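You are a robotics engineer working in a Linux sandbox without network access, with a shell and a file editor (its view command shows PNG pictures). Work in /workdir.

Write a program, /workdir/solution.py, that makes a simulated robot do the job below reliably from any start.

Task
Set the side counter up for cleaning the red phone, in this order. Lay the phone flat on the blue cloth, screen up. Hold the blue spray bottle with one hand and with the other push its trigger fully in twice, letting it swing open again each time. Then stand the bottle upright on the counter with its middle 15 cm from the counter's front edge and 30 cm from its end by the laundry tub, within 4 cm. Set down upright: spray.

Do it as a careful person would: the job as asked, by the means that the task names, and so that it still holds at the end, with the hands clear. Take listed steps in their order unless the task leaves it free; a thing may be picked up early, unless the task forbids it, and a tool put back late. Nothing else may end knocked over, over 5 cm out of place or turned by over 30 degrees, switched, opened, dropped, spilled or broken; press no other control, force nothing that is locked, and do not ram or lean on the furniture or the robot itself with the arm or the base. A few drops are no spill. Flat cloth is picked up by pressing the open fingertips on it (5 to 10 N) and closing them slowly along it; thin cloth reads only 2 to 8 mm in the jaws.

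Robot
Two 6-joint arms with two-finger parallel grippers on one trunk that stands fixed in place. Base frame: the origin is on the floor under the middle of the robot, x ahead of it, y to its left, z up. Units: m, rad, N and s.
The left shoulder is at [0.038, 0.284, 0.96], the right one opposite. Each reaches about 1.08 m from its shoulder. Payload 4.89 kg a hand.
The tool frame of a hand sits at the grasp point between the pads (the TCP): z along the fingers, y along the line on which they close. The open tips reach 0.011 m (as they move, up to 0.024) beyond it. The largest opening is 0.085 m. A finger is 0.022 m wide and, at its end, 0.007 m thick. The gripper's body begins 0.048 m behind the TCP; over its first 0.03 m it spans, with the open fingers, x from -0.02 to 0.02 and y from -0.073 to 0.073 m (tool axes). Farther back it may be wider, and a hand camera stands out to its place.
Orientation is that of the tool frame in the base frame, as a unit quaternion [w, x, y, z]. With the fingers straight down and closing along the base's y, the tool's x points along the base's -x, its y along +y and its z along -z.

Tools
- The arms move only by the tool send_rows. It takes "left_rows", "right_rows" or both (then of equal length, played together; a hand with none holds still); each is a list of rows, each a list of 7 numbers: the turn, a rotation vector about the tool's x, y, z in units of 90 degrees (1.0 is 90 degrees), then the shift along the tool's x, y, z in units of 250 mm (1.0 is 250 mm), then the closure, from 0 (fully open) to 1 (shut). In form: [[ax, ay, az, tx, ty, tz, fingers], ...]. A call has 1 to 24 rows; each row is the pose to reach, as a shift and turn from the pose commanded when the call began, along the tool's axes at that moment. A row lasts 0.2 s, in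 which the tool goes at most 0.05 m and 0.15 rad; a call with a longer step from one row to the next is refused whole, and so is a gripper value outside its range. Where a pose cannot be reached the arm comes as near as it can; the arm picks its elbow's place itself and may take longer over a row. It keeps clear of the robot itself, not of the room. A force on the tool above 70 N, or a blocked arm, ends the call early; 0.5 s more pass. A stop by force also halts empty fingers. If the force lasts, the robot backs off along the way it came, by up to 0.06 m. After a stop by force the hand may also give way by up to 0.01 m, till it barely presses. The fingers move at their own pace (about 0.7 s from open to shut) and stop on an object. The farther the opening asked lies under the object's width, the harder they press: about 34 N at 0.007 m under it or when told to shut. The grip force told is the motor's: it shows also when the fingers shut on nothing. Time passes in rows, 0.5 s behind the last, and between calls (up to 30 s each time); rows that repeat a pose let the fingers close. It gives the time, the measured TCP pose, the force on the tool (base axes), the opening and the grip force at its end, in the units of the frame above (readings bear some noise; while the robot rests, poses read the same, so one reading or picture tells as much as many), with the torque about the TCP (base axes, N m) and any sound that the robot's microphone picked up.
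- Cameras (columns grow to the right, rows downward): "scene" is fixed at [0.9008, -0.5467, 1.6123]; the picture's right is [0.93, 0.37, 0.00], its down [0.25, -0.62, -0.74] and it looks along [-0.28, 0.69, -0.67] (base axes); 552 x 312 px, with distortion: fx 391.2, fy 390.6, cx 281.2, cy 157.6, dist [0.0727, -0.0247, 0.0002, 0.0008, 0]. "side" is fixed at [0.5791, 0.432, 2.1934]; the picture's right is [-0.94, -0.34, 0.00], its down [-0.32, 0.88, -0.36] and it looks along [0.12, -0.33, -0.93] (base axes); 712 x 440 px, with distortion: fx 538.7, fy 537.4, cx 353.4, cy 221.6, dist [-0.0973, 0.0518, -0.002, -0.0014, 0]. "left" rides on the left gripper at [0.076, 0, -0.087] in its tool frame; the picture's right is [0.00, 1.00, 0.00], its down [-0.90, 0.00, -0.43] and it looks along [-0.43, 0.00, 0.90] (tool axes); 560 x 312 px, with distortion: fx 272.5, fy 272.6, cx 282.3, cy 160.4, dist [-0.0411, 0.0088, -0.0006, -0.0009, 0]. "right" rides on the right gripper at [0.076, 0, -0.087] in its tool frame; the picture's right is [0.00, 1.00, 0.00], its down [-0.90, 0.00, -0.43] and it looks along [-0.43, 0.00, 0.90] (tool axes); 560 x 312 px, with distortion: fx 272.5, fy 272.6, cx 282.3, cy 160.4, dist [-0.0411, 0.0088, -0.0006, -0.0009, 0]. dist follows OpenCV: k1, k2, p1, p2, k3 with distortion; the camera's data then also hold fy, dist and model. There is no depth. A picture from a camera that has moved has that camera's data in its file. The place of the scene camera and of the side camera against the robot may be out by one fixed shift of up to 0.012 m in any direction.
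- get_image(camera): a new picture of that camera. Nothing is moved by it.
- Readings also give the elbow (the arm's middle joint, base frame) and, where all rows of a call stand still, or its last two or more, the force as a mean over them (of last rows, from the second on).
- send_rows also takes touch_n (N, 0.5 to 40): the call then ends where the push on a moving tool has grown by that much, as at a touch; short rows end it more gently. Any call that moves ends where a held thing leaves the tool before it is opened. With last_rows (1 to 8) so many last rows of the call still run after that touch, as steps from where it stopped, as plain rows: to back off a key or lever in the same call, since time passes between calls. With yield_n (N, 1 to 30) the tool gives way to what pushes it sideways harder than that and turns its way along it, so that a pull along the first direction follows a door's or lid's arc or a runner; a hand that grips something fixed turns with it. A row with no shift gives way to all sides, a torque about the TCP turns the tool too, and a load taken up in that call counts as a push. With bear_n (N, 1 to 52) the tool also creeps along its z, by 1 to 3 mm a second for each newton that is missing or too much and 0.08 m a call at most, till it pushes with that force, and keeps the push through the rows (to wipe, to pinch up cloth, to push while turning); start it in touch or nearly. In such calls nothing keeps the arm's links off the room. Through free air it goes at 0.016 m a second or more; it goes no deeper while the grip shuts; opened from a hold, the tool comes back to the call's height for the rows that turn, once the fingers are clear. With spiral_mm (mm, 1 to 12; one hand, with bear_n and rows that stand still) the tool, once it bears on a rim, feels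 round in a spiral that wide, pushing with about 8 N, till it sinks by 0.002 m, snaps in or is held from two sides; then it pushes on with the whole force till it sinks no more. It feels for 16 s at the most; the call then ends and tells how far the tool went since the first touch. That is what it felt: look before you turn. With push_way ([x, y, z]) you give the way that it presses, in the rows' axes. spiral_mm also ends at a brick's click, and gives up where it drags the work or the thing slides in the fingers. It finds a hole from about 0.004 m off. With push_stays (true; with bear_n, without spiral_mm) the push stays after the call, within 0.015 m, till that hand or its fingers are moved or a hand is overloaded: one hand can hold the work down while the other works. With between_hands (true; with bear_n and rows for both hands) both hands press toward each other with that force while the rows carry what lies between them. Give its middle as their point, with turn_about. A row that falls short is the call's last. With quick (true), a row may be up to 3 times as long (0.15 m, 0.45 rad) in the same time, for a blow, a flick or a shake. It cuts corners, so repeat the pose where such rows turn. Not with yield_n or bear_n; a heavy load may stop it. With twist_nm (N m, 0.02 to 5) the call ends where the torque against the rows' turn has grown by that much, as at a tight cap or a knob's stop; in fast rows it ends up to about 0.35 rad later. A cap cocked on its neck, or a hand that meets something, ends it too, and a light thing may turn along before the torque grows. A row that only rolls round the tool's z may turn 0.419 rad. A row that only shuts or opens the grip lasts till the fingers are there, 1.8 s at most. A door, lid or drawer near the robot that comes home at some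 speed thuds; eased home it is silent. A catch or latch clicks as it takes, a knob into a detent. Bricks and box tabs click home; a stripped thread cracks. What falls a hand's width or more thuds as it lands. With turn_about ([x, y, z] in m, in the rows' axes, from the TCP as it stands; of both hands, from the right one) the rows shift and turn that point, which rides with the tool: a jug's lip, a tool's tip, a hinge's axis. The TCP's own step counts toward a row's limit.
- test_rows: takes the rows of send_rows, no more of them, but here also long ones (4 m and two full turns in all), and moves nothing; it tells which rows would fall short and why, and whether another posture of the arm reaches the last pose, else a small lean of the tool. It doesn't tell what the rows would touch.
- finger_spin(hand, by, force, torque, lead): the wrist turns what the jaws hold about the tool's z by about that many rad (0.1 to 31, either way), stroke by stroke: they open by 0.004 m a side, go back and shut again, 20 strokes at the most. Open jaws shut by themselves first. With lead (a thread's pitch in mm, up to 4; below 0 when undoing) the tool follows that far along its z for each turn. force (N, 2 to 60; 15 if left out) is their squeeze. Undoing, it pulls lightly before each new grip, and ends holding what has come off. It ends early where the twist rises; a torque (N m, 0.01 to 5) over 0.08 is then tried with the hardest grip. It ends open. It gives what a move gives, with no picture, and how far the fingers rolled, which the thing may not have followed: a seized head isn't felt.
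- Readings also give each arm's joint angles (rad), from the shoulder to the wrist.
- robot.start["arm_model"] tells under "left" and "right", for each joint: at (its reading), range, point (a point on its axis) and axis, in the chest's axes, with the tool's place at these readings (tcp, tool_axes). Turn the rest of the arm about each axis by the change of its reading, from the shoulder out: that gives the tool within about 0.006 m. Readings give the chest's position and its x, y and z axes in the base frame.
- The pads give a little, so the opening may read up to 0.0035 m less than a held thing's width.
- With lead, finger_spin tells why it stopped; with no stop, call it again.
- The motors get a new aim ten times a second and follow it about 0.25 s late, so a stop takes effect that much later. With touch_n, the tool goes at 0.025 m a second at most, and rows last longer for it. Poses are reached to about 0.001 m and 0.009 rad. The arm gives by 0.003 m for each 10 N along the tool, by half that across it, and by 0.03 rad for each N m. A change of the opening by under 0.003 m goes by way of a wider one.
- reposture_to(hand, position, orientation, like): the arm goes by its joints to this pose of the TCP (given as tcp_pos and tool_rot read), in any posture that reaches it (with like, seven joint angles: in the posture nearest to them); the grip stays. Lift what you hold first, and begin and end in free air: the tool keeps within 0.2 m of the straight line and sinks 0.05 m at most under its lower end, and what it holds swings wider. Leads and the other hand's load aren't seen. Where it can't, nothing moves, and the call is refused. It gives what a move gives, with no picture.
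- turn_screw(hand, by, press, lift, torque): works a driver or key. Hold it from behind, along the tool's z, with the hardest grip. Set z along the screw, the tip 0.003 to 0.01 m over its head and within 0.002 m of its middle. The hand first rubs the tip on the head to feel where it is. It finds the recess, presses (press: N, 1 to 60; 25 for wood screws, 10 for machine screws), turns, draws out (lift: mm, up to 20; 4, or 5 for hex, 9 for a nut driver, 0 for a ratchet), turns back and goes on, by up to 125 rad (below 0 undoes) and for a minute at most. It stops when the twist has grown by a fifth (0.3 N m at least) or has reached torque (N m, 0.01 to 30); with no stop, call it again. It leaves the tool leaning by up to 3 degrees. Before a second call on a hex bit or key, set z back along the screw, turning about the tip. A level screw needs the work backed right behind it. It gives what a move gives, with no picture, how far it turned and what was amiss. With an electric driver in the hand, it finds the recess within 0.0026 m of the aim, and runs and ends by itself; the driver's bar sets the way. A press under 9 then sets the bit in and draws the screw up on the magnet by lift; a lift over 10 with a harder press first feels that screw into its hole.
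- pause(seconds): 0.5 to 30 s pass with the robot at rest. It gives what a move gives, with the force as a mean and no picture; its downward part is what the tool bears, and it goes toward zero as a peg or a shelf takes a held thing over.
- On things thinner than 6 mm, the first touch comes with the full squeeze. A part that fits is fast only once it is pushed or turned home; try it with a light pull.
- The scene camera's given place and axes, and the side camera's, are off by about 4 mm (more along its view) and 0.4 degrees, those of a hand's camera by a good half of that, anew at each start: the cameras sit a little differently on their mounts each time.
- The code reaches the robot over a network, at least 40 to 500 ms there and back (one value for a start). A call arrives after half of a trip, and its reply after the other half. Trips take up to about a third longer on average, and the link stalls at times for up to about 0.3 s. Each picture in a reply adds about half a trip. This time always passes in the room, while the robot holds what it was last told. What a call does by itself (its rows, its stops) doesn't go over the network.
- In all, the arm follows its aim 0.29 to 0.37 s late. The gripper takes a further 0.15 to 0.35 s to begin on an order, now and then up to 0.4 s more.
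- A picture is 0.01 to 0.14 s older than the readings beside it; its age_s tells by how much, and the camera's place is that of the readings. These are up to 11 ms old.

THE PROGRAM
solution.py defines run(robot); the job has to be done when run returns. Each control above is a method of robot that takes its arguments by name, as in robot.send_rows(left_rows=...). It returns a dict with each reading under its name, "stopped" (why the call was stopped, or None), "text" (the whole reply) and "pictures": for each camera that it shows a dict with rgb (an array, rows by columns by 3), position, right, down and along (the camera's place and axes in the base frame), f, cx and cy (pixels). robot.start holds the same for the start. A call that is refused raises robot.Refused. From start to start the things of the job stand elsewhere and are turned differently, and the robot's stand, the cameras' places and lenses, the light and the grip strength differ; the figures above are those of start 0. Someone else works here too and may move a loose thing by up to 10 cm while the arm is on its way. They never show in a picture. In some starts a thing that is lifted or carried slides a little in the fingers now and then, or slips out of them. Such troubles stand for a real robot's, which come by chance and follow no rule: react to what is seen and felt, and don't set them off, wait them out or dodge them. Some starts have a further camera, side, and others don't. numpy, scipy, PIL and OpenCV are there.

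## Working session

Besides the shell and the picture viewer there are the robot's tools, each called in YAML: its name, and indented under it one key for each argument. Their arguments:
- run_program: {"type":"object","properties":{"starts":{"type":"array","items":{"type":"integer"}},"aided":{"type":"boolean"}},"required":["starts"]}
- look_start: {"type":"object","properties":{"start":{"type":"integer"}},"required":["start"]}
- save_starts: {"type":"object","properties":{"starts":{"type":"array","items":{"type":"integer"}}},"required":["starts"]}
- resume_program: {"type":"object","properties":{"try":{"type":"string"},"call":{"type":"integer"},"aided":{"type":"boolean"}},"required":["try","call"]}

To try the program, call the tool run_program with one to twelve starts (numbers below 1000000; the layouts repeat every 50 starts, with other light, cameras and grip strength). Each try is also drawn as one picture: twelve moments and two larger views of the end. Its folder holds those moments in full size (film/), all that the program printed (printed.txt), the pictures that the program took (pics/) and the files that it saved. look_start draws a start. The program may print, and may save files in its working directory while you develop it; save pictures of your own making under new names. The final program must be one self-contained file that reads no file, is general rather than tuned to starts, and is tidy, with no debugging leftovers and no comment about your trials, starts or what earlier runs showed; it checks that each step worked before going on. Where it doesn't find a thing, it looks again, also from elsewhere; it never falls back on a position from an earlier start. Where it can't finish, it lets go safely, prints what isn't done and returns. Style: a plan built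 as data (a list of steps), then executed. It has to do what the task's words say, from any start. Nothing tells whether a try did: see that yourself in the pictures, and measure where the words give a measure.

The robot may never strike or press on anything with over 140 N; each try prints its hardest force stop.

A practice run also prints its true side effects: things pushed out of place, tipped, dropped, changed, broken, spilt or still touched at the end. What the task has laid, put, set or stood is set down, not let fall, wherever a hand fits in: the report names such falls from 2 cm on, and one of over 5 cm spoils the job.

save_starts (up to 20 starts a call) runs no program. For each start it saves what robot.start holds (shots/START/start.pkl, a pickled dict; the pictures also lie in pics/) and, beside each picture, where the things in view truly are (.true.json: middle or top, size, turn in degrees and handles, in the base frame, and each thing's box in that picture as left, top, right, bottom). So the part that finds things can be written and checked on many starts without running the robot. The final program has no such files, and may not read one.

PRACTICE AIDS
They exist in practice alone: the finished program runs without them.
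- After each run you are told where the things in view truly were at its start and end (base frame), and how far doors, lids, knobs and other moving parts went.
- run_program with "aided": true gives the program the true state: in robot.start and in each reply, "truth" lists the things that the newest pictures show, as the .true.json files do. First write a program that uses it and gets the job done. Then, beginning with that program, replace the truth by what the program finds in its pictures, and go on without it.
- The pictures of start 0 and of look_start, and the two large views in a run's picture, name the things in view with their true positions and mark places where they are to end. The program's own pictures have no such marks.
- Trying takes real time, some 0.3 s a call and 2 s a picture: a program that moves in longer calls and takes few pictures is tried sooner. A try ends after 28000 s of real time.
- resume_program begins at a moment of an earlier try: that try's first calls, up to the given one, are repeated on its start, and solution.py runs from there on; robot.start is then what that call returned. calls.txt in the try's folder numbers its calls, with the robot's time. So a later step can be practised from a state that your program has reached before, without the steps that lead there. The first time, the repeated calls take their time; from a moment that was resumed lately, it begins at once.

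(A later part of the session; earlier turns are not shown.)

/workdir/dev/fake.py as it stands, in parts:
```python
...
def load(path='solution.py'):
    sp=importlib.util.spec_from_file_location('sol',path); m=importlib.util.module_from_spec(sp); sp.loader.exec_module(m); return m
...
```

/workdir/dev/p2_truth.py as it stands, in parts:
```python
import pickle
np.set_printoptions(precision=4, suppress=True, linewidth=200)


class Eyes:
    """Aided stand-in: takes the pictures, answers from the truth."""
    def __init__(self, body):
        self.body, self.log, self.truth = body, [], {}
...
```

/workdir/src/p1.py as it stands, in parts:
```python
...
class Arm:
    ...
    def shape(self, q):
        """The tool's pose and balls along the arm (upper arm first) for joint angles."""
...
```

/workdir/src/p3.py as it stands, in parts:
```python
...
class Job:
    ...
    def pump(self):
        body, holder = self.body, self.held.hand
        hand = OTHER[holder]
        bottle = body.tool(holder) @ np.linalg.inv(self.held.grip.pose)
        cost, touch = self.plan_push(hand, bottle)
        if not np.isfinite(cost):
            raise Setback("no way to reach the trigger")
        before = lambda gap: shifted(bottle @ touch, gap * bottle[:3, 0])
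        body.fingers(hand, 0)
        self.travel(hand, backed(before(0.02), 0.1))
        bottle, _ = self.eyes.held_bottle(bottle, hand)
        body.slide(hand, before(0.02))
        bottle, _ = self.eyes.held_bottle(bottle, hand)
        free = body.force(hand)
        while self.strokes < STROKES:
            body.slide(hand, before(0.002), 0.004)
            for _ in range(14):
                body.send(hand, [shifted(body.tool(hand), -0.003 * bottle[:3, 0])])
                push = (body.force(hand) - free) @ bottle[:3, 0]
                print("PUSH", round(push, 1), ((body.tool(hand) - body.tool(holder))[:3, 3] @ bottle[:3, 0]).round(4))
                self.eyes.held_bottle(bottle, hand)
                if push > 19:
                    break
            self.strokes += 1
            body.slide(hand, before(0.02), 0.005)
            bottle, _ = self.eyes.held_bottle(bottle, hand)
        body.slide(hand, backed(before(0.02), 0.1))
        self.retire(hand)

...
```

View /workdir/runs/004_start4/film.png

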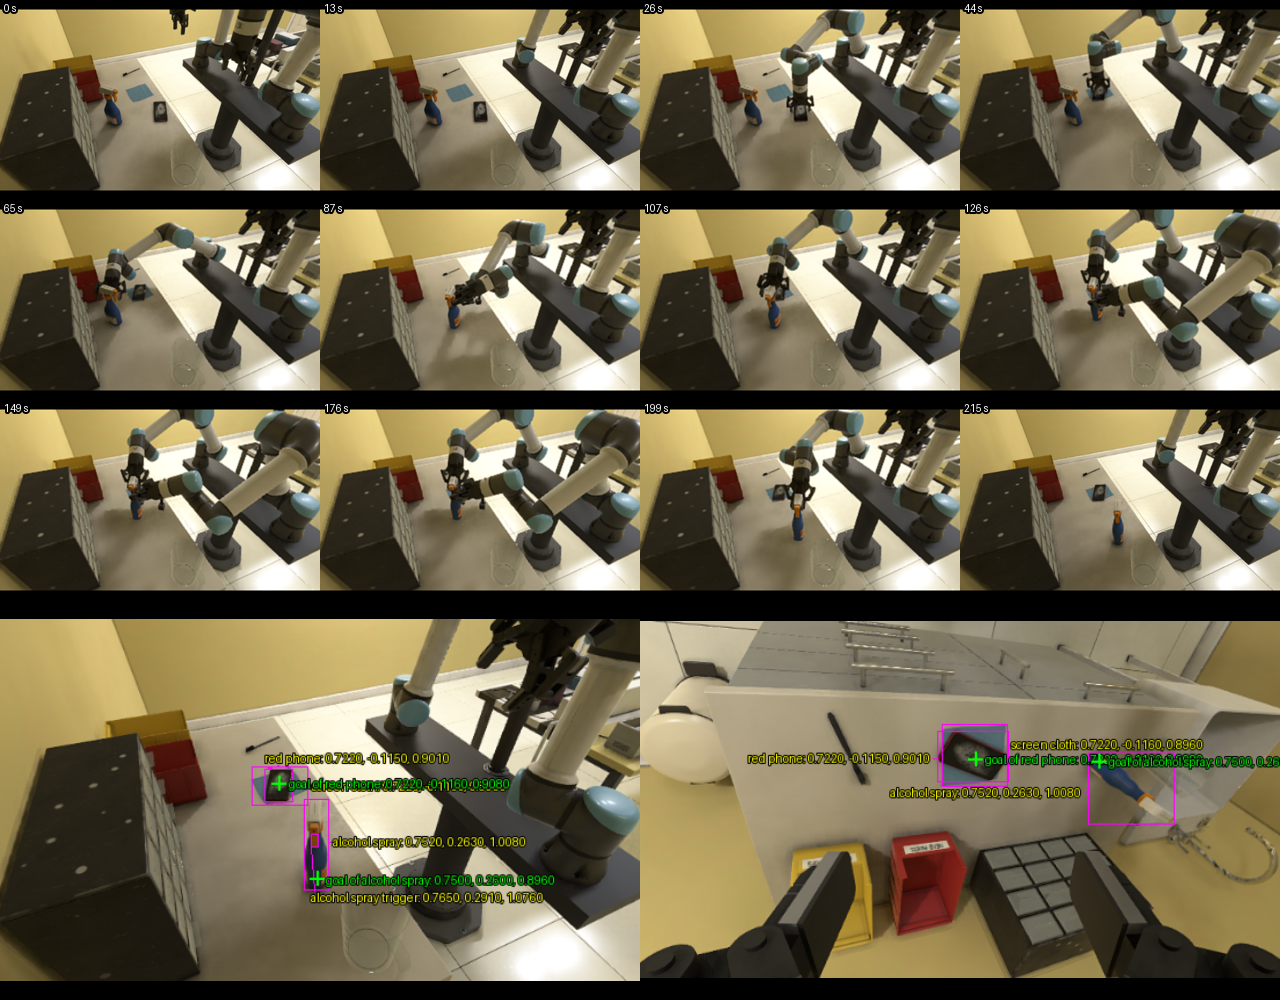

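```bash
cd /workdir && cut -c1-190 runs/004_start4/printed.txt | sed 's/cl \[[^]]*\]//' | head -90; grep -v "   T" runs/004_start1/printed.txt | head -20
```

```text
   T start ['scene', 'right', 'left', 'side'] 0.0 ph ([0.669, 0.092, 0.9], -20.0, 0)  bo ([0.909, 0.073, 1.008], -52.0, 0) -0.0
STEP find the counter and the things 0.0
   T view2 ['left'] 1.4 ph ([0.669, 0.092, 0.9], -20.0, 0)  bo ([0.909, 0.073, 1.008], -52.0, 0) -0.0
   T view2 ['right'] 3.6 ph ([0.669, 0.092, 0.9], -20.0, 0)  bo ([0.909, 0.073, 1.008], -52.0, 0) -0.0
   T view1 ['left'] 5.7 ph ([0.669, 0.092, 0.9], -20.0, 0)  bo ([0.909, 0.073, 1.008], -52.0, 0) -0.0
   T view1 ['right'] 7.7 ph ([0.669, 0.092, 0.9], -20.0, 0)  bo ([0.909, 0.073, 1.008], -52.0, 0) -0.0
   T view0 ['left'] 10.0 ph ([0.669, 0.092, 0.9], -20.0, 0)  bo ([0.909, 0.073, 1.008], -52.0, 0) -0.0
   T view0 ['right'] 12.3 ph ([0.669, 0.092, 0.9], -20.0, 0)  bo ([0.909, 0.073, 1.008], -52.0, 0) -0.0
   T view0 ['scene'] 12.3 ph ([0.669, 0.092, 0.9], -20.0, 0)  bo ([0.909, 0.073, 1.008], -52.0, 0) -0.0
   T view0 ['side'] 12.3 ph ([0.669, 0.092, 0.9], -20.0, 0)  bo ([0.909, 0.073, 1.008], -52.0, 0) -0.0
STEP lay the phone on the cloth 12.3
   T refit phone ['right'] 19.9 ph ([0.669, 0.092, 0.9], -20.0, 0)  bo ([0.909, 0.073, 1.008], -52.0, 0) -0.0
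   T refit phone ['right'] 21.8 ph ([0.669, 0.092, 0.9], -20.0, 0)  bo ([0.909, 0.073, 1.008], -52.0, 0) -0.0
TOUCH 0.8957694053121305 -0.9999960009557718 [-0.7, -0.4, 1.1]
HELD phone 0.0729 -1.0 28.8
   T note ['right'] 31.4 ph ([0.669, 0.092, 0.9], -20.0, 0)  bo ([0.909, 0.073, 1.008], -52.0, 0) -0.0
HELD phone 0.0729 2.4 28.7
   T note ['right'] 34.4 ph ([0.669, 0.092, 0.929], -20.0, 0)  bo ([0.909, 0.073, 1.008], -52.0, 0) -0.0
HELD phone 0.0729 2.8 28.4
   T note ['right'] 39.4 ph ([0.721, -0.116, 0.933], -24.0, 0)  bo ([0.909, 0.073, 1.008], -52.0, 0) -0.0
DOWN True 0.000500000000000056 [-0.2, 0.1, -0.1]
   T note ['right'] 44.3 ph ([0.722, -0.115, 0.901], -24.0, 0)  bo ([0.909, 0.073, 1.008], -52.0, 0) -0.0
   T note ['right'] 48.9 ph ([0.722, -0.115, 0.901], -24.0, 0)  bo ([0.909, 0.073, 1.008], -52.0, 0) -0.0
   T refit phone ['right'] 48.9 ph ([0.722, -0.115, 0.901], -24.0, 0)  bo ([0.909, 0.073, 1.008], -52.0, 0) -0.0
STEP hold the bottle 53.2
   T refit bottle ['right'] 59.9 ph ([0.722, -0.115, 0.901], -24.0, 0)  bo ([0.909, 0.073, 1.008], -52.0, 0) -0.0
   T refit bottle ['right'] 62.9 ph ([0.722, -0.115, 0.901], -24.0, 0)  bo ([0.909, 0.073, 1.008], -52.0, 0) -0.0
   T refit bottle ['right'] 64.7 ph ([0.722, -0.115, 0.901], -24.0, 0)  bo ([0.909, 0.073, 1.008], -52.0, 0) -0.0
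HELD bottle 0.0292 -0.6 29.1
   T note ['right'] 70.0 ph ([0.722, -0.115, 0.901], -24.0, 0)  bo ([0.909, 0.073, 1.008], -52.0, 0) -0.0
HELD bottle 0.0284 5.0 28.3
   T note ['right'] 74.0 ph ([0.722, -0.115, 0.901], -24.0, 0)  bo ([0.909, 0.072, 1.038], -53.0, 0) -0.0
HELD bottle 0.0284 5.0 28.3
   T note ['right'] 82.3 ph ([0.722, -0.115, 0.901], -24.0, 0)  bo ([0.824, 0.128, 1.038], -120.0, 0) -0.0
DOWN True 0.0008000000000001339 [0.6, 0.6, -2.8]
   T note ['right'] 86.9 ph ([0.722, -0.115, 0.901], -24.0, 0)  bo ([0.825, 0.128, 1.009], -120.0, 0) -0.0
   T note ['right'] 91.5 ph ([0.722, -0.115, 0.901], -24.0, 0)  bo ([0.825, 0.128, 1.008], -120.0, 0) -0.0
   T refit bottle ['right'] 91.5 ph ([0.722, -0.115, 0.901], -24.0, 0)  bo ([0.825, 0.128, 1.008], -120.0, 0) -0.0
   T refit bottle ['right'] 101.4 ph ([0.722, -0.115, 0.901], -24.0, 0)  bo ([0.825, 0.128, 1.008], -120.0, 0) -0.0
   T refit bottle ['right'] 103.4 ph ([0.722, -0.115, 0.901], -24.0, 0)  bo ([0.825, 0.128, 1.008], -120.0, 0) -0.0
   T refit bottle ['right'] 105.2 ph ([0.722, -0.115, 0.901], -24.0, 0)  bo ([0.825, 0.128, 1.008], -120.0, 0) -0.0
HELD bottle 0.0326 -2.0 28.9
   T note ['right'] 110.6 ph ([0.722, -0.115, 0.901], -24.0, 0)  bo ([0.825, 0.128, 1.008], -120.0, 0) -0.0
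HELD bottle 0.0326 5.3 28.1
   T note ['right'] 113.6 ph ([0.722, -0.115, 0.901], -24.0, 0)  bo ([0.825, 0.128, 1.038], -120.0, 0) -0.0
HELD bottle 0.0326 4.5 29.3
   T note ['right'] 116.4 ph ([0.722, -0.115, 0.901], -24.0, 0)  bo ([0.805, 0.109, 1.038], -116.0, 0) -0.0
STEP push the trigger twice 116.4
   T held ['left'] 122.5 ph ([0.722, -0.115, 0.901], -24.0, 0)  bo ([0.805, 0.11, 1.038], -116.0, 0) -0.0
   T held ['left'] 125.0 ph ([0.722, -0.115, 0.901], -24.0, 0)  bo ([0.805, 0.11, 1.038], -116.0, 0) -0.0
PUSH 4.1 0.0735
   T held ['left'] 130.3 ph ([0.722, -0.115, 0.901], -24.0, 0)  bo ([0.804, 0.108, 1.038], -116.0, 0) 0.0
PUSH 5.5 0.0709
   T held ['left'] 132.7 ph ([0.722, -0.115, 0.901], -24.0, 0)  bo ([0.804, 0.108, 1.038], -116.0, 0) 3.7
PUSH 6.0 0.0684
   T held ['left'] 135.0 ph ([0.722, -0.115, 0.901], -24.0, 0)  bo ([0.804, 0.108, 1.038], -116.0, 0) 7.2
PUSH 6.7 0.0665
   T held ['left'] 137.4 ph ([0.722, -0.115, 0.901], -24.0, 0)  bo ([0.804, 0.108, 1.038], -116.0, 0) 10.1
PUSH 8.0 0.0634
   T held ['left'] 139.8 ph ([0.722, -0.115, 0.901], -24.0, 0)  bo ([0.804, 0.108, 1.039], -115.0, 0) 14.6
PUSH 8.1 0.0613
   T held ['left'] 142.1 ph ([0.722, -0.115, 0.901], -24.0, 0)  bo ([0.803, 0.108, 1.039], -115.0, 0) 17.5
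PUSH 10.3 0.0598
   T held ['left'] 144.5 ph ([0.722, -0.115, 0.901], -24.0, 0)  bo ([0.803, 0.106, 1.038], -115.0, 0) 20.0
PUSH 14.3 0.0592
   T held ['left'] 146.8 ph ([0.722, -0.115, 0.901], -24.0, 0)  bo ([0.803, 0.105, 1.039], -115.0, 0) 20.0
PUSH 18.1 0.0593
   T held ['left'] 149.2 ph ([0.722, -0.115, 0.901], -24.0, 0)  bo ([0.803, 0.104, 1.039], -115.0, 0) 20.0
PUSH 21.0 0.0583
   T held ['left'] 151.5 ph ([0.722, -0.115, 0.901], -24.0, 0)  bo ([0.803, 0.102, 1.039], -113.0, 0) 20.0
   T held ['left'] 155.7 ph ([0.722, -0.115, 0.901], -24.0, 0)  bo ([0.804, 0.109, 1.038], -113.0, 0) -0.0
PUSH 5.2 0.0732
   T held ['left'] 159.8 ph ([0.722, -0.115, 0.901], -24.0, 0)  bo ([0.804, 0.108, 1.038], -113.0, 0) -0.0
PUSH 5.4 0.0709
   T held ['left'] 162.2 ph ([0.722, -0.115, 0.901], -24.0, 0)  bo ([0.804, 0.108, 1.038], -113.0, 0) 3.2
PUSH 5.2 0.068
   T held ['left'] 164.5 ph ([0.722, -0.115, 0.901], -24.0, 0)  bo ([0.804, 0.107, 1.038], -113.0, 0) 6.9
PUSH 6.5 0.0654
   T held ['left'] 166.9 ph ([0.722, -0.115, 0.901], -24.0, 0)  bo ([0.804, 0.107, 1.038], -113.0, 0) 10.4
PUSH 8.2 0.0625
   T held ['left'] 169.2 ph ([0.722, -0.115, 0.901], -24.0, 0)  bo ([0.804, 0.107, 1.039], -113.0, 0) 14.8
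PUSH 9.0 0.061
   T held ['left'] 171.5 ph ([0.722, -0.115, 0.901], -24.0, 0)  bo ([0.804, 0.106, 1.038], -113.0, 0) 17.1
PUSH 10.6 0.0591
   T held ['left'] 173.9 ph ([0.722, -0.115, 0.901], -24.0, 0)  bo ([0.803, 0.106, 1.038], -113.0, 0) 19.9
PUSH 13.9 0.0588
   T held ['left'] 176.3 ph ([0.722, -0.115, 0.901], -24.0, 0)  bo ([0.804, 0.105, 1.039], -113.0, 0) 20.0
PUSH 15.5 0.058
   T held ['left'] 178.6 ph ([0.722, -0.115, 0.901], -24.0, 0)  bo ([0.803, 0.103, 1.039], -111.0, 0) 20.0
PUSH 17.9 0.0572
STEP find the counter and the things 0.0
STEP lay the phone on the cloth 12.7
TOUCH 0.8957966922106897 -0.9943738480938986 [-0.4, -0.4, 1.0]
HELD phone 0.0729 -0.3 25.1
HELD phone 0.0729 0.4 24.7
HELD phone 0.0729 1.1 24.7
DOWN True 0.000300000000000078 [-0.4, -0.1, 0.1]
STEP hold the bottle 54.6
HELD bottle 0.0326 0.3 24.9
HELD bottle 0.0326 5.2 24.3
HELD bottle 0.0326 6.0 25.0
STEP push the trigger twice 79.4
PUSH 5.0 0.0704
PUSH 5.2 0.0676
PUSH 6.1 0.0656
PUSH 8.8 0.0633
PUSH 9.2 0.0612
PUSH 10.8 0.0588
PUSH 13.2 0.0582
PUSH 16.8 0.0578
```

```bash
cd /workdir && python3 - <<'E'
s=open('dev/p2_truth.py').read()
s=s.replace("np.set_printoptions(precision=4, suppress=True, linewidth=200)\n","np.set_printoptions(precision=4, suppress=True, linewidth=200)\nimport builtins\ndef print(*a):\n    with open('trace.txt','a') as f: builtins.print(*a,file=f)\n    if 'SETBACK' in str(a[0]): builtins.print(*a)\n")
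open('dev/p2_truth.py','w').write(s)
s=open('src/p3.py').read()
s=s.replace("push > 19","push > 14.5")
open('src/p3.py','w').write(s)
E
cat src/p1.py dev/p2_truth.py src/p3.py > solution.py; ls runs/004_start1; du -sh runs/004_start1
```

```text
calls.txt
film
film.png
log.pkl
pics
printed.txt
solution.py
47M	runs/004_start1
```

run_program:
  starts: [2,5,6,7,8,9,10,11]
  aided: true

```text
start 2: the program ran to its end; ended at 42 s after 40 calls; force stops 0; side effects: red phone was let fall 2 cm into its place; picture: runs/005_start2/film.png
truly, at the start (base frame, m): red phone middle [0.722, 0.13, 0.9], turned -175.0 degrees; screen cloth middle [0.722, -0.116, 0.897]; alcohol spray middle [0.888, 0.26, 1.008], turned 166.0 degrees; alcohol spray trigger middle [0.918, 0.252, 1.076], turned to -0.0 degrees (shut 0.0, open 20.0); side counter top [0.78, 0.18, 0.896], turned 0.0 degrees; measuring jug middle [0.906, 0.47, 0.968], turned 90.0 degrees
truly, at the end (base frame, m): red phone middle [0.721, -0.027, 0.901], turned -175.0 degrees; screen cloth middle [0.722, -0.116, 0.897]; alcohol spray middle [0.888, 0.26, 1.008], turned 166.0 degrees; alcohol spray trigger middle [0.918, 0.252, 1.076], turned to -0.0 degrees (shut 0.0, open 20.0); side counter top [0.78, 0.18, 0.896], turned 0.0 degrees; top stock unit drawer middle [0.826, -0.25, 0.779], slid to 0.0 (shut 0.0, open 0.475); antistatic brush middle [0.7, -0.37, 0.903], turned 20.0 degrees; dead parts bin middle [1.05, -0.21, 0.958], turned -90.0 degrees; second stock unit drawer middle [0.826, -0.25, 0.635], slid to 0.0 (shut 0.0, open 0.475); bottom right parts cabinet drawer middle [1.105, 0.024, 0.925], slid to 0.0 (shut 0.0, open 0.125); third right parts cabinet drawer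 middle [1.105, 0.024, 0.998], slid to 0.0 (shut 0.0, open 0.125); second right parts cabinet drawer middle [1.105, 0.024, 1.071], slid to 0.0 (shut 0.0, open 0.125); bottom third parts cabinet drawer middle [1.105, 0.122, 0.925], slid to 0.0 (shut 0.0, open 0.125); supply cupboard drawer middle [0.826, 0.302, 0.78], slid to 0.0 (shut 0.0, open 0.475); third third parts cabinet drawer middle [1.105, 0.122, 0.998], slid to 0.0 (shut 0.0, open 0.125); top right parts cabinet drawer middle [1.105, 0.024, 1.144], slid to 0.0 (shut 0.0, open 0.125)
truly, parts that move: alcohol spray trigger turns from 0 (shut) to 20 (open) degrees: -0 at the start, -0 to -0 on the way, -0 at the end; supply cupboard drawer slides from 0 (shut) to 475 (open) mm: 0 at the start, 0 to 0 on the way, 0 at the end; third third parts cabinet drawer slides from 0 (shut) to 125 (open) mm: 0 at the start, 0 to 0 on the way, 0 at the end; bottom third parts cabinet drawer slides from 0 (shut) to 125 (open) mm: 0 at the start, 0 to 0 on the way, 0 at the end; third second parts cabinet drawer slides from 0 (shut) to 125 (open) mm: 0 at the start, 0 to 0 on the way, 0 at the end; second third parts cabinet drawer slides from 0 (shut) to 125 (open) mm: 0 at the start, 0 to 0 on the way, 0 at the end; bottom second parts cabinet drawer slides from 0 (shut) to 125 (open) mm: 0 at the start, 0 to 0 on the way, 0 at the end; second second parts cabinet drawer slides from 0 (shut) to 125 (open) mm: 0 at the start, 0 to 0 on the way, 0 at the end
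SETBACK stopped in row 16 (left hand): the held thing left the tool; the commanded pose is now the measured one

start 5: the program ran to its end; ended at 161 s after 96 calls; force stops 0; side effects: screen spray is still touched; picture: runs/005_start5/film.png
truly, at the start (base frame, m): red phone middle [0.886, 0.116, 0.9], turned 90.0 degrees; screen cloth middle [0.722, -0.166, 0.897]; alcohol spray middle [0.99, 0.012, 1.008], turned 90.0 degrees; alcohol spray trigger middle [0.99, -0.019, 1.076], turned to -0.0 degrees (shut 0.0, open 20.0); side counter top [0.78, 0.13, 0.896], turned 0.0 degrees
truly, at the end (base frame, m): red phone middle [0.721, -0.166, 0.901], turned 81.0 degrees; screen cloth middle [0.722, -0.166, 0.897]; alcohol spray middle [0.827, 0.058, 1.009], turned 119.0 degrees; alcohol spray trigger middle [0.843, 0.03, 1.076], turned to -0.0 degrees (shut 0.0, open 20.0); side counter top [0.78, 0.13, 0.896], turned 0.0 degrees; top third parts cabinet drawer middle [1.105, 0.072, 1.144], slid to 0.0 (shut 0.0, open 0.125); second third parts cabinet drawer middle [1.105, 0.072, 1.071], slid to 0.0 (shut 0.0, open 0.125); new charging board middle [1.107, 0.071, 1.055], turned 0.0 degrees; top second parts cabinet drawer middle [1.105, 0.168, 1.144], slid to 0.0 (shut 0.0, open 0.125); second second parts cabinet drawer middle [1.105, 0.168, 1.071], slid to 0.0 (shut 0.0, open 0.125); top right parts cabinet drawer middle [1.105, -0.026, 1.144], slid to 0.0 (shut 0.0, open 0.125); second right parts cabinet drawer middle [1.105, -0.026, 1.071], slid to 0.0 (shut 0.0, open 0.125); third third parts cabinet drawer middle [1.105, 0.072, 0.998], slid to 0.0 (shut 0.0, open 0.125); third second parts cabinet drawer middle [1.105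, 0.168, 0.998], slid to 0.0 (shut 0.0, open 0.125); third right parts cabinet drawer middle [1.105, -0.026, 0.998], slid to 0.0 (shut 0.0, open 0.125); spare camera middle [1.091, 0.074, 0.91], turned 30.0 degrees
truly, parts that move: alcohol spray trigger turns from 0 (shut) to 20 (open) degrees: -0 at the start, -0 to -0 on the way, -0 at the end; third third parts cabinet drawer slides from 0 (shut) to 125 (open) mm: 0 at the start, 0 to 0 on the way, 0 at the end; third second parts cabinet drawer slides from 0 (shut) to 125 (open) mm: 0 at the start, 0 to 0 on the way, 0 at the end; bottom third parts cabinet drawer slides from 0 (shut) to 125 (open) mm: 0 at the start, 0 to 0 on the way, 0 at the end; second third parts cabinet drawer slides from 0 (shut) to 125 (open) mm: 0 at the start, 0 to 0 on the way, 0 at the end; bottom second parts cabinet drawer slides from 0 (shut) to 125 (open) mm: 0 at the start, 0 to 0 on the way, 0 at the end; second second parts cabinet drawer slides from 0 (shut) to 125 (open) mm: 0 at the start, 0 to 0 on the way, 0 at the end; supply cupboard drawer slides from 0 (shut) to 475 (open) mm: 0 at the start, 0 to 0 on the way, 0 at the end
SETBACK the bottle is not properly between the fingers

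start 6: the program ran to its end; ended at 26 s after 30 calls; force stops 0; side effects: none; picture: runs/005_start6/film.png
truly, at the start (base frame, m): red phone middle [0.759, 0.086, 0.9], turned -22.0 degrees; screen cloth middle [0.722, -0.166, 0.897]; alcohol spray middle [0.891, 0.04, 1.008], turned -134.0 degrees; alcohol spray trigger middle [0.912, 0.062, 1.076], turned to -0.0 degrees (shut 0.0, open 20.0); side counter top [0.78, 0.13, 0.896], turned 0.0 degrees; antistatic brush middle [0.7, -0.42, 0.903], turned 20.0 degrees; measuring jug middle [0.845, 0.42, 0.968], turned 90.0 degrees
truly, at the end (base frame, m): red phone middle [0.726, 0.156, 0.9], turned -19.0 degrees; screen cloth middle [0.722, -0.166, 0.897]; alcohol spray middle [0.891, 0.04, 1.008], turned -134.0 degrees; alcohol spray trigger middle [0.912, 0.062, 1.076], turned to -0.0 degrees (shut 0.0, open 20.0); side counter top [0.78, 0.13, 0.896], turned 0.0 degrees; supply cupboard drawer middle [0.826, 0.252, 0.78], slid to 0.0 (shut 0.0, open 0.475); measuring jug middle [0.845, 0.42, 0.968], turned 90.0 degrees; bottom third parts cabinet drawer middle [1.105, 0.072, 0.925], slid to 0.0 (shut 0.0, open 0.125); third third parts cabinet drawer middle [1.105, 0.072, 0.998], slid to 0.0 (shut 0.0, open 0.125); bottom second parts cabinet drawer middle [1.105, 0.168, 0.925], slid to 0.0 (shut 0.0, open 0.125); third second parts cabinet drawer middle [1.105, 0.168, 0.998], slid to 0.0 (shut 0.0, open 0.125); new charging board middle [1.107, 0.071, 1.055], turned 0.0 degrees; bottom right parts cabinet drawer middle [1.105, -0.026, 0.925], slid to 0.0 (shut 0.0, open 0.125); third right parts cabinet drawer middle [1.105, -0.026, 0.998], slid to 0.0 (shut 0.0, open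 0.125); second third parts cabinet drawer middle [1.105, 0.072, 1.071], slid to 0.0 (shut 0.0, open 0.125); new charging board middle [1.107, 0.168, 1.055], turned 0.0 degrees
truly, parts that move: alcohol spray trigger turns from 0 (shut) to 20 (open) degrees: -0 at the start, -0 to -0 on the way, -0 at the end; supply cupboard drawer slides from 0 (shut) to 475 (open) mm: 0 at the start, 0 to 0 on the way, 0 at the end; third third parts cabinet drawer slides from 0 (shut) to 125 (open) mm: 0 at the start, 0 to 0 on the way, 0 at the end; bottom third parts cabinet drawer slides from 0 (shut) to 125 (open) mm: 0 at the start, 0 to 0 on the way, 0 at the end; second third parts cabinet drawer slides from 0 (shut) to 125 (open) mm: 0 at the start, 0 to 0 on the way, 0 at the end; third second parts cabinet drawer slides from 0 (shut) to 125 (open) mm: 0 at the start, 0 to 0 on the way, 0 at the end; third right parts cabinet drawer slides from 0 (shut) to 125 (open) mm: 0 at the start, 0 to 0 on the way, 0 at the end; bottom second parts cabinet drawer slides from 0 (shut) to 125 (open) mm: 0 at the start, 0 to 0 on the way, 0 at the end
SETBACK the phone is not where it was

start 7: the program ran to its end; ended at 40 s after 40 calls; force stops 0; side effects: none; picture: runs/005_start7/film.png
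truly, at the start (base frame, m): red phone middle [0.663, 0.203, 0.9], turned 71.0 degrees; screen cloth middle [0.722, -0.166, 0.897]; alcohol spray middle [0.896, 0.036, 1.008], turned -76.0 degrees; alcohol spray trigger middle [0.889, 0.066, 1.076], turned to -0.0 degrees (shut 0.0, open 20.0); side counter top [0.78, 0.13, 0.896], turned 0.0 degrees
truly, at the end (base frame, m): red phone middle [0.67, 0.163, 0.9], turned 72.0 degrees; screen cloth middle [0.722, -0.166, 0.897]; alcohol spray middle [0.896, 0.036, 1.008], turned -76.0 degrees; alcohol spray trigger middle [0.889, 0.066, 1.076], turned to -0.0 degrees (shut 0.0, open 20.0); side counter top [0.78, 0.13, 0.896], turned 0.0 degrees; supply cupboard drawer middle [0.826, 0.252, 0.78], slid to 0.0 (shut 0.0, open 0.475); measuring jug middle [0.864, 0.42, 0.968], turned 90.0 degrees; bottom third parts cabinet drawer middle [1.105, 0.072, 0.925], slid to 0.0 (shut 0.0, open 0.125); third third parts cabinet drawer middle [1.105, 0.072, 0.998], slid to 0.0 (shut 0.0, open 0.125); bottom second parts cabinet drawer middle [1.105, 0.168, 0.925], slid to 0.0 (shut 0.0, open 0.125); third second parts cabinet drawer middle [1.105, 0.168, 0.998], slid to 0.0 (shut 0.0, open 0.125); bottom right parts cabinet drawer middle [1.105, -0.026, 0.925], slid to 0.0 (shut 0.0, open 0.125); second third parts cabinet drawer middle [1.105, 0.072, 1.071], slid to 0.0 (shut 0.0, open 0.125); third right parts cabinet drawer middle [1.105, -0.026, 0.998], slid to 0.0 (shut 0.0, open 0.125); second second parts cabinet drawer middle [1.105, 0.168, 1.071], slid to 0.0 (shut 0.0, open 0.125)
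truly, parts that move: alcohol spray trigger turns from 0 (shut) to 20 (open) degrees: -0 at the start, -0 to -0 on the way, -0 at the end; supply cupboard drawer slides from 0 (shut) to 475 (open) mm: 0 at the start, 0 to 0 on the way, 0 at the end; bottom second parts cabinet drawer slides from 0 (shut) to 125 (open) mm: 0 at the start, 0 to 0 on the way, 0 at the end; bottom left parts cabinet drawer slides from 0 (shut) to 125 (open) mm: 0 at the start, 0 to 0 on the way, 0 at the end; third second parts cabinet drawer slides from 0 (shut) to 125 (open) mm: 0 at the start, 0 to 0 on the way, 0 at the end; third left parts cabinet drawer slides from 0 (shut) to 125 (open) mm: 0 at the start, 0 to 0 on the way, 0 at the end; bottom third parts cabinet drawer slides from 0 (shut) to 125 (open) mm: 0 at the start, 0 to 0 on the way, 0 at the end; third third parts cabinet drawer slides from 0 (shut) to 125 (open) mm: 0 at the start, 0 to 0 on the way, 0 at the end
SETBACK stopped in row 9 (left hand): the held thing left the tool; the commanded pose is now the measured one

start 8: the program ran to its end; ended at 167 s after 138 calls; force stops 0; side effects: none; picture: runs/005_start8/film.png
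truly, at the start (base frame, m): red phone middle [0.705, 0.115, 0.9], turned -28.0 degrees; screen cloth middle [0.722, -0.166, 0.897]; alcohol spray middle [0.831, -0.01, 1.008], turned -109.0 degrees; alcohol spray trigger middle [0.841, 0.019, 1.076], turned to -0.0 degrees (shut 0.0, open 20.0); side counter top [0.78, 0.13, 0.896], turned 0.0 degrees; antistatic brush middle [0.7, -0.42, 0.903], turned 20.0 degrees
truly, at the end (base frame, m): red phone middle [0.722, -0.166, 0.901], turned -24.0 degrees; screen cloth middle [0.722, -0.166, 0.896]; alcohol spray middle [0.751, 0.215, 1.008], turned -103.0 degrees; alcohol spray trigger middle [0.758, 0.245, 1.076], turned to -0.0 degrees (shut 0.0, open 20.0); side counter top [0.78, 0.13, 0.896], turned 0.0 degrees
truly, parts that move: alcohol spray trigger turns from 0 (shut) to 20 (open) degrees: -0 at the start, -0 to 20 on the way, -0 at the end; supply cupboard drawer slides from 0 (shut) to 475 (open) mm: 0 at the start, 0 to 0 on the way, 0 at the end; third third parts cabinet drawer slides from 0 (shut) to 125 (open) mm: 0 at the start, 0 to 0 on the way, 0 at the end; third second parts cabinet drawer slides from 0 (shut) to 125 (open) mm: 0 at the start, 0 to 0 on the way, 0 at the end; bottom third parts cabinet drawer slides from 0 (shut) to 125 (open) mm: 0 at the start, 0 to 0 on the way, 0 at the end; second third parts cabinet drawer slides from 0 (shut) to 125 (open) mm: 0 at the start, 0 to 0 on the way, 0 at the end; bottom second parts cabinet drawer slides from 0 (shut) to 125 (open) mm: 0 at the start, 0 to 0 on the way, 0 at the end; second second parts cabinet drawer slides from 0 (shut) to 125 (open) mm: 0 at the start, 0 to 0 on the way, 0 at the end

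start 9: the program ran to its end; ended at 167 s after 141 calls; force stops 0; side effects: none; picture: runs/005_start9/film.png
truly, at the start (base frame, m): red phone middle [0.682, 0.091, 0.9], turned 51.0 degrees; screen cloth middle [0.722, -0.166, 0.897]; alcohol spray middle [0.946, 0.06, 1.008], turned -155.0 degrees; alcohol spray trigger middle [0.973, 0.073, 1.076], turned to -0.0 degrees (shut 0.0, open 20.0); side counter top [0.78, 0.13, 0.896], turned 0.0 degrees; antistatic brush middle [0.7, -0.42, 0.903], turned 20.0 degrees; measuring jug middle [0.917, 0.42, 0.968], turned 90.0 degrees
truly, at the end (base frame, m): red phone middle [0.722, -0.166, 0.901], turned 51.0 degrees; screen cloth middle [0.722, -0.166, 0.896]; alcohol spray middle [0.754, 0.21, 1.008], turned -149.0 degrees; alcohol spray trigger middle [0.78, 0.226, 1.076], turned to -0.0 degrees (shut 0.0, open 20.0); side counter top [0.78, 0.13, 0.896], turned 0.0 degrees
truly, parts that move: alcohol spray trigger turns from 0 (shut) to 20 (open) degrees: -0 at the start, -0 to 20 on the way, -0 at the end; supply cupboard drawer slides from 0 (shut) to 475 (open) mm: 0 at the start, 0 to 0 on the way, 0 at the end; third third parts cabinet drawer slides from 0 (shut) to 125 (open) mm: 0 at the start, 0 to 0 on the way, 0 at the end; bottom third parts cabinet drawer slides from 0 (shut) to 125 (open) mm: 0 at the start, 0 to 0 on the way, 0 at the end; second third parts cabinet drawer slides from 0 (shut) to 125 (open) mm: 0 at the start, 0 to 0 on the way, 0 at the end; third second parts cabinet drawer slides from 0 (shut) to 125 (open) mm: 0 at the start, 0 to 0 on the way, 0 at the end; bottom second parts cabinet drawer slides from 0 (shut) to 125 (open) mm: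 0 at the start, 0 to 0 on the way, 0 at the end; third right parts cabinet drawer slides from 0 (shut) to 125 (open) mm: 0 at the start, 0 to 0 on the way, 0 at the end

start 10: the program ran to its end; ended at 190 s after 134 calls; force stops 0; side effects: none; picture: runs/005_start10/film.png
truly, at the start (base frame, m): red phone middle [0.873, 0.187, 0.9], turned -142.0 degrees; screen cloth middle [0.722, -0.166, 0.897]; alcohol spray middle [0.918, 0.042, 1.008], turned 153.0 degrees; alcohol spray trigger middle [0.945, 0.028, 1.076], turned to -0.0 degrees (shut 0.0, open 20.0); side counter top [0.78, 0.13, 0.896], turned 0.0 degrees; measuring jug middle [0.837, 0.42, 0.968], turned 90.0 degrees
truly, at the end (base frame, m): red phone middle [0.723, -0.166, 0.901], turned -144.0 degrees; screen cloth middle [0.722, -0.166, 0.896]; alcohol spray middle [0.751, 0.208, 1.008], turned 150.0 degrees; alcohol spray trigger middle [0.777, 0.193, 1.076], turned to -0.0 degrees (shut 0.0, open 20.0); side counter top [0.78, 0.13, 0.896], turned 0.0 degrees
truly, parts that move: alcohol spray trigger turns from 0 (shut) to 20 (open) degrees: -0 at the start, -0 to 20 on the way, -0 at the end; supply cupboard drawer slides from 0 (shut) to 475 (open) mm: 0 at the start, 0 to 0 on the way, 0 at the end; third second parts cabinet drawer slides from 0 (shut) to 125 (open) mm: 0 at the start, 0 to 0 on the way, 0 at the end; third left parts cabinet drawer slides from 0 (shut) to 125 (open) mm: 0 at the start, 0 to 0 on the way, 0 at the end; bottom second parts cabinet drawer slides from 0 (shut) to 125 (open) mm: 0 at the start, 0 to 0 on the way, 0 at the end; second second parts cabinet drawer slides from 0 (shut) to 125 (open) mm: 0 at the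 start, 0 to 0 on the way, 0 at the end; bottom left parts cabinet drawer slides from 0 (shut) to 125 (open) mm: 0 at the start, 0 to 0 on the way, 0 at the end; second left parts cabinet drawer slides from 0 (shut) to 125 (open) mm: 0 at the start, 0 to 0 on the way, 0 at the end

start 11: the program ran to its end; ended at 24 s after 29 calls; force stops 0; side effects: none; picture: runs/005_start11/film.png
truly, at the start (base frame, m): red phone middle [0.781, 0.021, 0.9], turned 43.0 degrees; screen cloth middle [0.722, -0.216, 0.897]; alcohol spray middle [0.94, -0.084, 1.008], turned 147.0 degrees; alcohol spray trigger middle [0.966, -0.101, 1.076], turned to -0.0 degrees (shut 0.0, open 20.0); side counter top [0.78, 0.08, 0.896], turned 0.0 degrees; antistatic brush middle [0.7, -0.47, 0.903], turned 20.0 degrees; measuring jug middle [0.837, 0.37, 0.968], turned 90.0 degrees
truly, at the end (base frame, m): red phone middle [0.762, 0.083, 0.9], turned 39.0 degrees; screen cloth middle [0.722, -0.216, 0.897]; alcohol spray middle [0.94, -0.084, 1.008], turned 147.0 degrees; alcohol spray trigger middle [0.966, -0.101, 1.076], turned to -0.0 degrees (shut 0.0, open 20.0); side counter top [0.78, 0.08, 0.896], turned 0.0 degrees; supply cupboard drawer middle [0.826, 0.202, 0.78], slid to 0.0 (shut 0.0, open 0.475); bottom third parts cabinet drawer middle [1.105, 0.021, 0.925], slid to 0.0 (shut 0.0, open 0.125); third third parts cabinet drawer middle [1.105, 0.021, 0.998], slid to 0.0 (shut 0.0, open 0.125); bottom second parts cabinet drawer middle [1.105, 0.118, 0.925], slid to 0.0 (shut 0.0, open 0.125); bottom right parts cabinet drawer middle [1.105, -0.076, 0.925], slid to 0.0 (shut 0.0, open 0.125); new charging board middle [1.107, 0.021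, 1.055], turned 0.0 degrees; third second parts cabinet drawer middle [1.105, 0.118, 0.998], slid to 0.0 (shut 0.0, open 0.125); measuring jug middle [0.837, 0.37, 0.968], turned 90.0 degrees; third right parts cabinet drawer middle [1.105, -0.076, 0.998], slid to 0.0 (shut 0.0, open 0.125); second third parts cabinet drawer middle [1.105, 0.021, 1.071], slid to 0.0 (shut 0.0, open 0.125); new charging board middle [1.107, 0.118, 1.055], turned 0.0 degrees
truly, parts that move: alcohol spray trigger turns from 0 (shut) to 20 (open) degrees: -0 at the start, -0 to -0 on the way, -0 at the end; supply cupboard drawer slides from 0 (shut) to 475 (open) mm: 0 at the start, 0 to 0 on the way, 0 at the end; third third parts cabinet drawer slides from 0 (shut) to 125 (open) mm: 0 at the start, 0 to 0 on the way, 0 at the end; bottom third parts cabinet drawer slides from 0 (shut) to 125 (open) mm: 0 at the start, 0 to 0 on the way, 0 at the end; second third parts cabinet drawer slides from 0 (shut) to 125 (open) mm: 0 at the start, 0 to 0 on the way, 0 at the end; third second parts cabinet drawer slides from 0 (shut) to 125 (open) mm: 0 at the start, 0 to 0 on the way, 0 at the end; third right parts cabinet drawer slides from 0 (shut) to 125 (open) mm: 0 at the start, 0 to 0 on the way, 0 at the end; bottom second parts cabinet drawer slides from 0 (shut) to 125 (open) mm: 0 at the start, 0 to 0 on the way, 0 at the end
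SETBACK the phone is not where it was
```

```bash
cd /workdir; for s in 2 7; do echo == $s; sed 's/cl \[[^]]*\]//' runs/005_start$s/trace.txt | tail -22 | head -14| cut -c1-150; tail -14 runs/005_start$s/calls.txt | cut -c1-200 | head -6; done; echo == 5;  sed 's/cl \[[^]]*\]//' runs/005_start5/trace.txt | tail -28 | head -20 | cut -c1-150
```

```text
== 2
   T view1 ['right'] 8.4 ph ([0.722, 0.13, 0.9], -175.0, 0)  bo ([0.888, 0.26, 1.008], 166.0, 0) -0.0
   T view0 ['left'] 10.7 ph ([0.722, 0.13, 0.9], -175.0, 0)  bo ([0.888, 0.26, 1.008], 166.0, 0) -0.0
   T view0 ['right'] 12.9 ph ([0.722, 0.13, 0.9], -175.0, 0)  bo ([0.888, 0.26, 1.008], 166.0, 0) -0.0
   T view0 ['scene'] 12.9 ph ([0.722, 0.13, 0.9], -175.0, 0)  bo ([0.888, 0.26, 1.008], 166.0, 0) -0.0
   T view0 ['side'] 12.9 ph ([0.722, 0.13, 0.9], -175.0, 0)  bo ([0.888, 0.26, 1.008], 166.0, 0) -0.0
STEP lay the phone on the cloth 12.9
   T refit phone ['left'] 19.3 ph ([0.722, 0.13, 0.9], -175.0, 0)  bo ([0.888, 0.26, 1.008], 166.0, 0) -0.0
   T refit phone ['left'] 21.1 ph ([0.722, 0.13, 0.9], -175.0, 0)  bo ([0.888, 0.26, 1.008], 166.0, 0) -0.0
TOUCH 0.895638211409755 -0.994812202324109 [0.4, 0.4, 0.7]
HELD phone 0.0728 -0.4 24.6
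   T note ['left'] 30.7 ph ([0.722, 0.13, 0.9], -175.0, 0)  bo ([0.888, 0.26, 1.008], 166.0, 0) -0.0
HELD phone 0.0728 1.9 24.7
   T note ['left'] 33.6 ph ([0.722, 0.13, 0.929], -175.0, 0)  bo ([0.888, 0.26, 1.008], 166.0, 0) -0.0
SETBACK stopped in row 16 (left hand): the held thing left the tool; the commanded pose is now the measured one
27 32.5 s send_rows
28 33.6 s pause
29 33.7 s get_image
30 37.7 s send_rows
31 37.8 s get_image
32 38.0 s get_image
== 7
   T view1 ['right'] 7.7 ph ([0.663, 0.203, 0.9], 71.0, 0)  bo ([0.896, 0.036, 1.008], -76.0, 0) -0.0
   T view0 ['left'] 9.9 ph ([0.663, 0.203, 0.9], 71.0, 0)  bo ([0.896, 0.036, 1.008], -76.0, 0) -0.0
   T view0 ['right'] 12.2 ph ([0.663, 0.203, 0.9], 71.0, 0)  bo ([0.896, 0.036, 1.008], -76.0, 0) -0.0
   T view0 ['scene'] 12.2 ph ([0.663, 0.203, 0.9], 71.0, 0)  bo ([0.896, 0.036, 1.008], -76.0, 0) -0.0
   T view0 ['side'] 12.2 ph ([0.663, 0.203, 0.9], 71.0, 0)  bo ([0.896, 0.036, 1.008], -76.0, 0) -0.0
STEP lay the phone on the cloth 12.2
   T refit phone ['left'] 18.7 ph ([0.663, 0.203, 0.9], 71.0, 0)  bo ([0.896, 0.036, 1.008], -76.0, 0) -0.0
   T refit phone ['left'] 20.5 ph ([0.663, 0.203, 0.9], 71.0, 0)  bo ([0.896, 0.036, 1.008], -76.0, 0) -0.0
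TOUCH 0.8958727376062079 -0.9786199650297565 [-0.1, -0.1, 0.3]
HELD phone 0.0728 -0.3 21.8
   T note ['left'] 30.0 ph ([0.663, 0.203, 0.9], 71.0, 0)  bo ([0.896, 0.036, 1.008], -76.0, 0) -0.0
HELD phone 0.0728 1.0 21.7
   T note ['left'] 32.9 ph ([0.663, 0.204, 0.929], 71.0, 0)  bo ([0.896, 0.036, 1.008], -76.0, 0) -0.0
SETBACK stopped in row 9 (left hand): the held thing left the tool; the commanded pose is now the measured one
27 31.7 s send_rows
28 32.9 s pause
29 33.0 s get_image
30 35.7 s send_rows
31 35.8 s get_image
32 35.9 s get_image
== 5
   T refit bottle ['left'] 87.8 ph ([0.721, -0.166, 0.901], 81.0, 0)  bo ([0.99, 0.012, 1.008], 90.0, 0) -0.0
   T refit bottle ['left'] 91.7 ph ([0.721, -0.166, 0.901], 81.0, 0)  bo ([0.99, 0.012, 1.008], 90.0, 0) -0.0
HELD bottle 0.0302 0.5 23.7
   T note ['left'] 98.9 ph ([0.721, -0.166, 0.901], 81.0, 0)  bo ([0.99, 0.012, 1.008], 90.0, 0) -0.0
HELD bottle 0.0284 5.5 24.2
   T note ['left'] 102.8 ph ([0.721, -0.166, 0.901], 81.0, 0)  bo ([0.99, 0.012, 1.036], 90.0, 0) -0.0
HELD bottle 0.0284 4.5 23.6
   T note ['left'] 109.3 ph ([0.721, -0.166, 0.901], 81.0, 0)  bo ([0.824, 0.061, 1.039], 119.0, 0) -0.0
DOWN True 0.0014000000000000679 [0.1, 0.5, -3.1]
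   T note ['left'] 114.5 ph ([0.721, -0.166, 0.901], 81.0, 0)  bo ([0.824, 0.061, 1.008], 119.0, 0) -0.0
   T note ['left'] 120.2 ph ([0.721, -0.166, 0.901], 81.0, 0)  bo ([0.825, 0.061, 1.008], 119.0, 0) -0.0
   T refit bottle ['left'] 120.2 ph ([0.721, -0.166, 0.901], 81.0, 0)  bo ([0.825, 0.061, 1.008], 119.0, 0) -0.0
   T refit bottle ['left'] 132.7 ph ([0.721, -0.166, 0.901], 81.0, 0)  bo ([0.825, 0.061, 1.008], 119.0, 0) -0.0
   T refit bottle ['left'] 135.4 ph ([0.721, -0.166, 0.901], 81.0, 0)  bo ([0.825, 0.061, 1.008], 119.0, 0) -0.0
   T refit bottle ['left'] 139.2 ph ([0.721, -0.166, 0.901], 81.0, 0)  bo ([0.825, 0.061, 1.008], 119.0, 0) -0.0
HELD bottle 0.0327 -0.8 24.1
   T note ['left'] 145.9 ph ([0.721, -0.166, 0.901], 81.0, 0)  bo ([0.825, 0.061, 1.008], 119.0, 0) -0.0
HELD bottle 0.0245 -4.5 23.0
   T note ['left'] 151.1 ph ([0.721, -0.166, 0.901], 81.0, 0)  bo ([0.827, 0.058, 1.009], 119.0, 1) -0.0
SETBACK the bottle is not properly between the fingers
```

View /workdir/runs/005_start5/film.png

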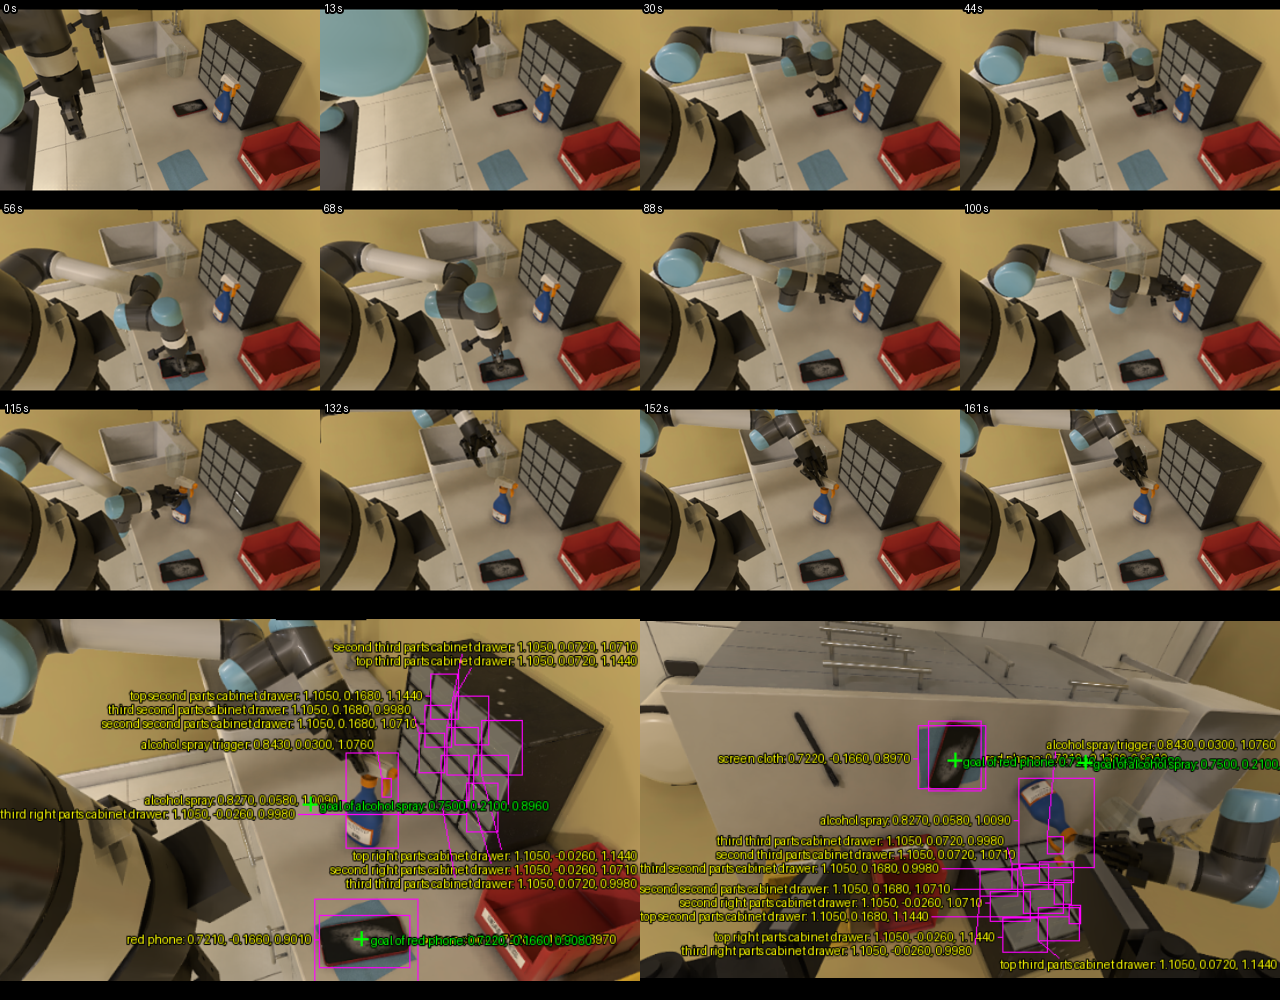

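```bash
cd /workdir && ls runs/005_start9/pics | grep png | tr '\n' ' '; cat > dev/lm.py <<'E'
"""montage from logs: lm.py out.png cols run:idx,idx ..."""
import pickle,sys,numpy as np,cv2,glob
ims=[]
for a in sys.argv[3:]:
    r,ix=a.split(':'); L=pickle.load(open(glob.glob(f'runs/*{r}/log.pkl')[-1],'rb'))
    for i in ix.split(','):
        e=L[int(i)]; im=e['pic']['rgb'][...,::-1].copy()
        if im.shape[1]!=560: im=cv2.resize(im,(560,int(im.shape[0]*560/im.shape[1])))
        cv2.putText(im,f"{r} {i} {e['cam']} {e['tag']}",(5,16),0,0.5,(0,0,255),1); ims.append(im)
h=max(i.shape[0] for i in ims); w=560; c=int(sys.argv[2]); r=(len(ims)+c-1)//c
M=np.zeros((r*h,c*w,3),np.uint8)
for k,i in enumerate(ims): M[k//c*h:k//c*h+i.shape[0],k%c*w:k%c*w+i.shape[1]]=i
cv2.imwrite(sys.argv[1],M)
E
python3 dev/lm.py dev/m1.png 3 005_start9:4,5,6,7,8,9,12,13,14,16,18,20,21,22,23
```

```text
000_left.png 000_right.png 000_scene.png 000_side.png 002_left.png 004_right.png 007_left.png 009_right.png 011_left.png 014_right.png 015_scene.png 016_side.png 020_right.png 023_right.png 033_right.png 038_right.png 042_right.png 045_right.png 049_right.png 050_right.png 056_right.png 059_right.png 063_right.png 069_right.png 072_right.png 076_right.png 080_left.png 083_left.png 090_left.png 094_left.png 097_left.png 100_left.png 104_left.png 107_left.png 110_left.png 114_left.png 119_left.png 122_left.png 125_left.png 129_left.png 132_left.png 135_left.png 139_left.png 142_left.png 145_left.png 154_right.png 157_right.png 160_right.png 163_left.png 164_right.png 165_scene.png 166_side.png 
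```

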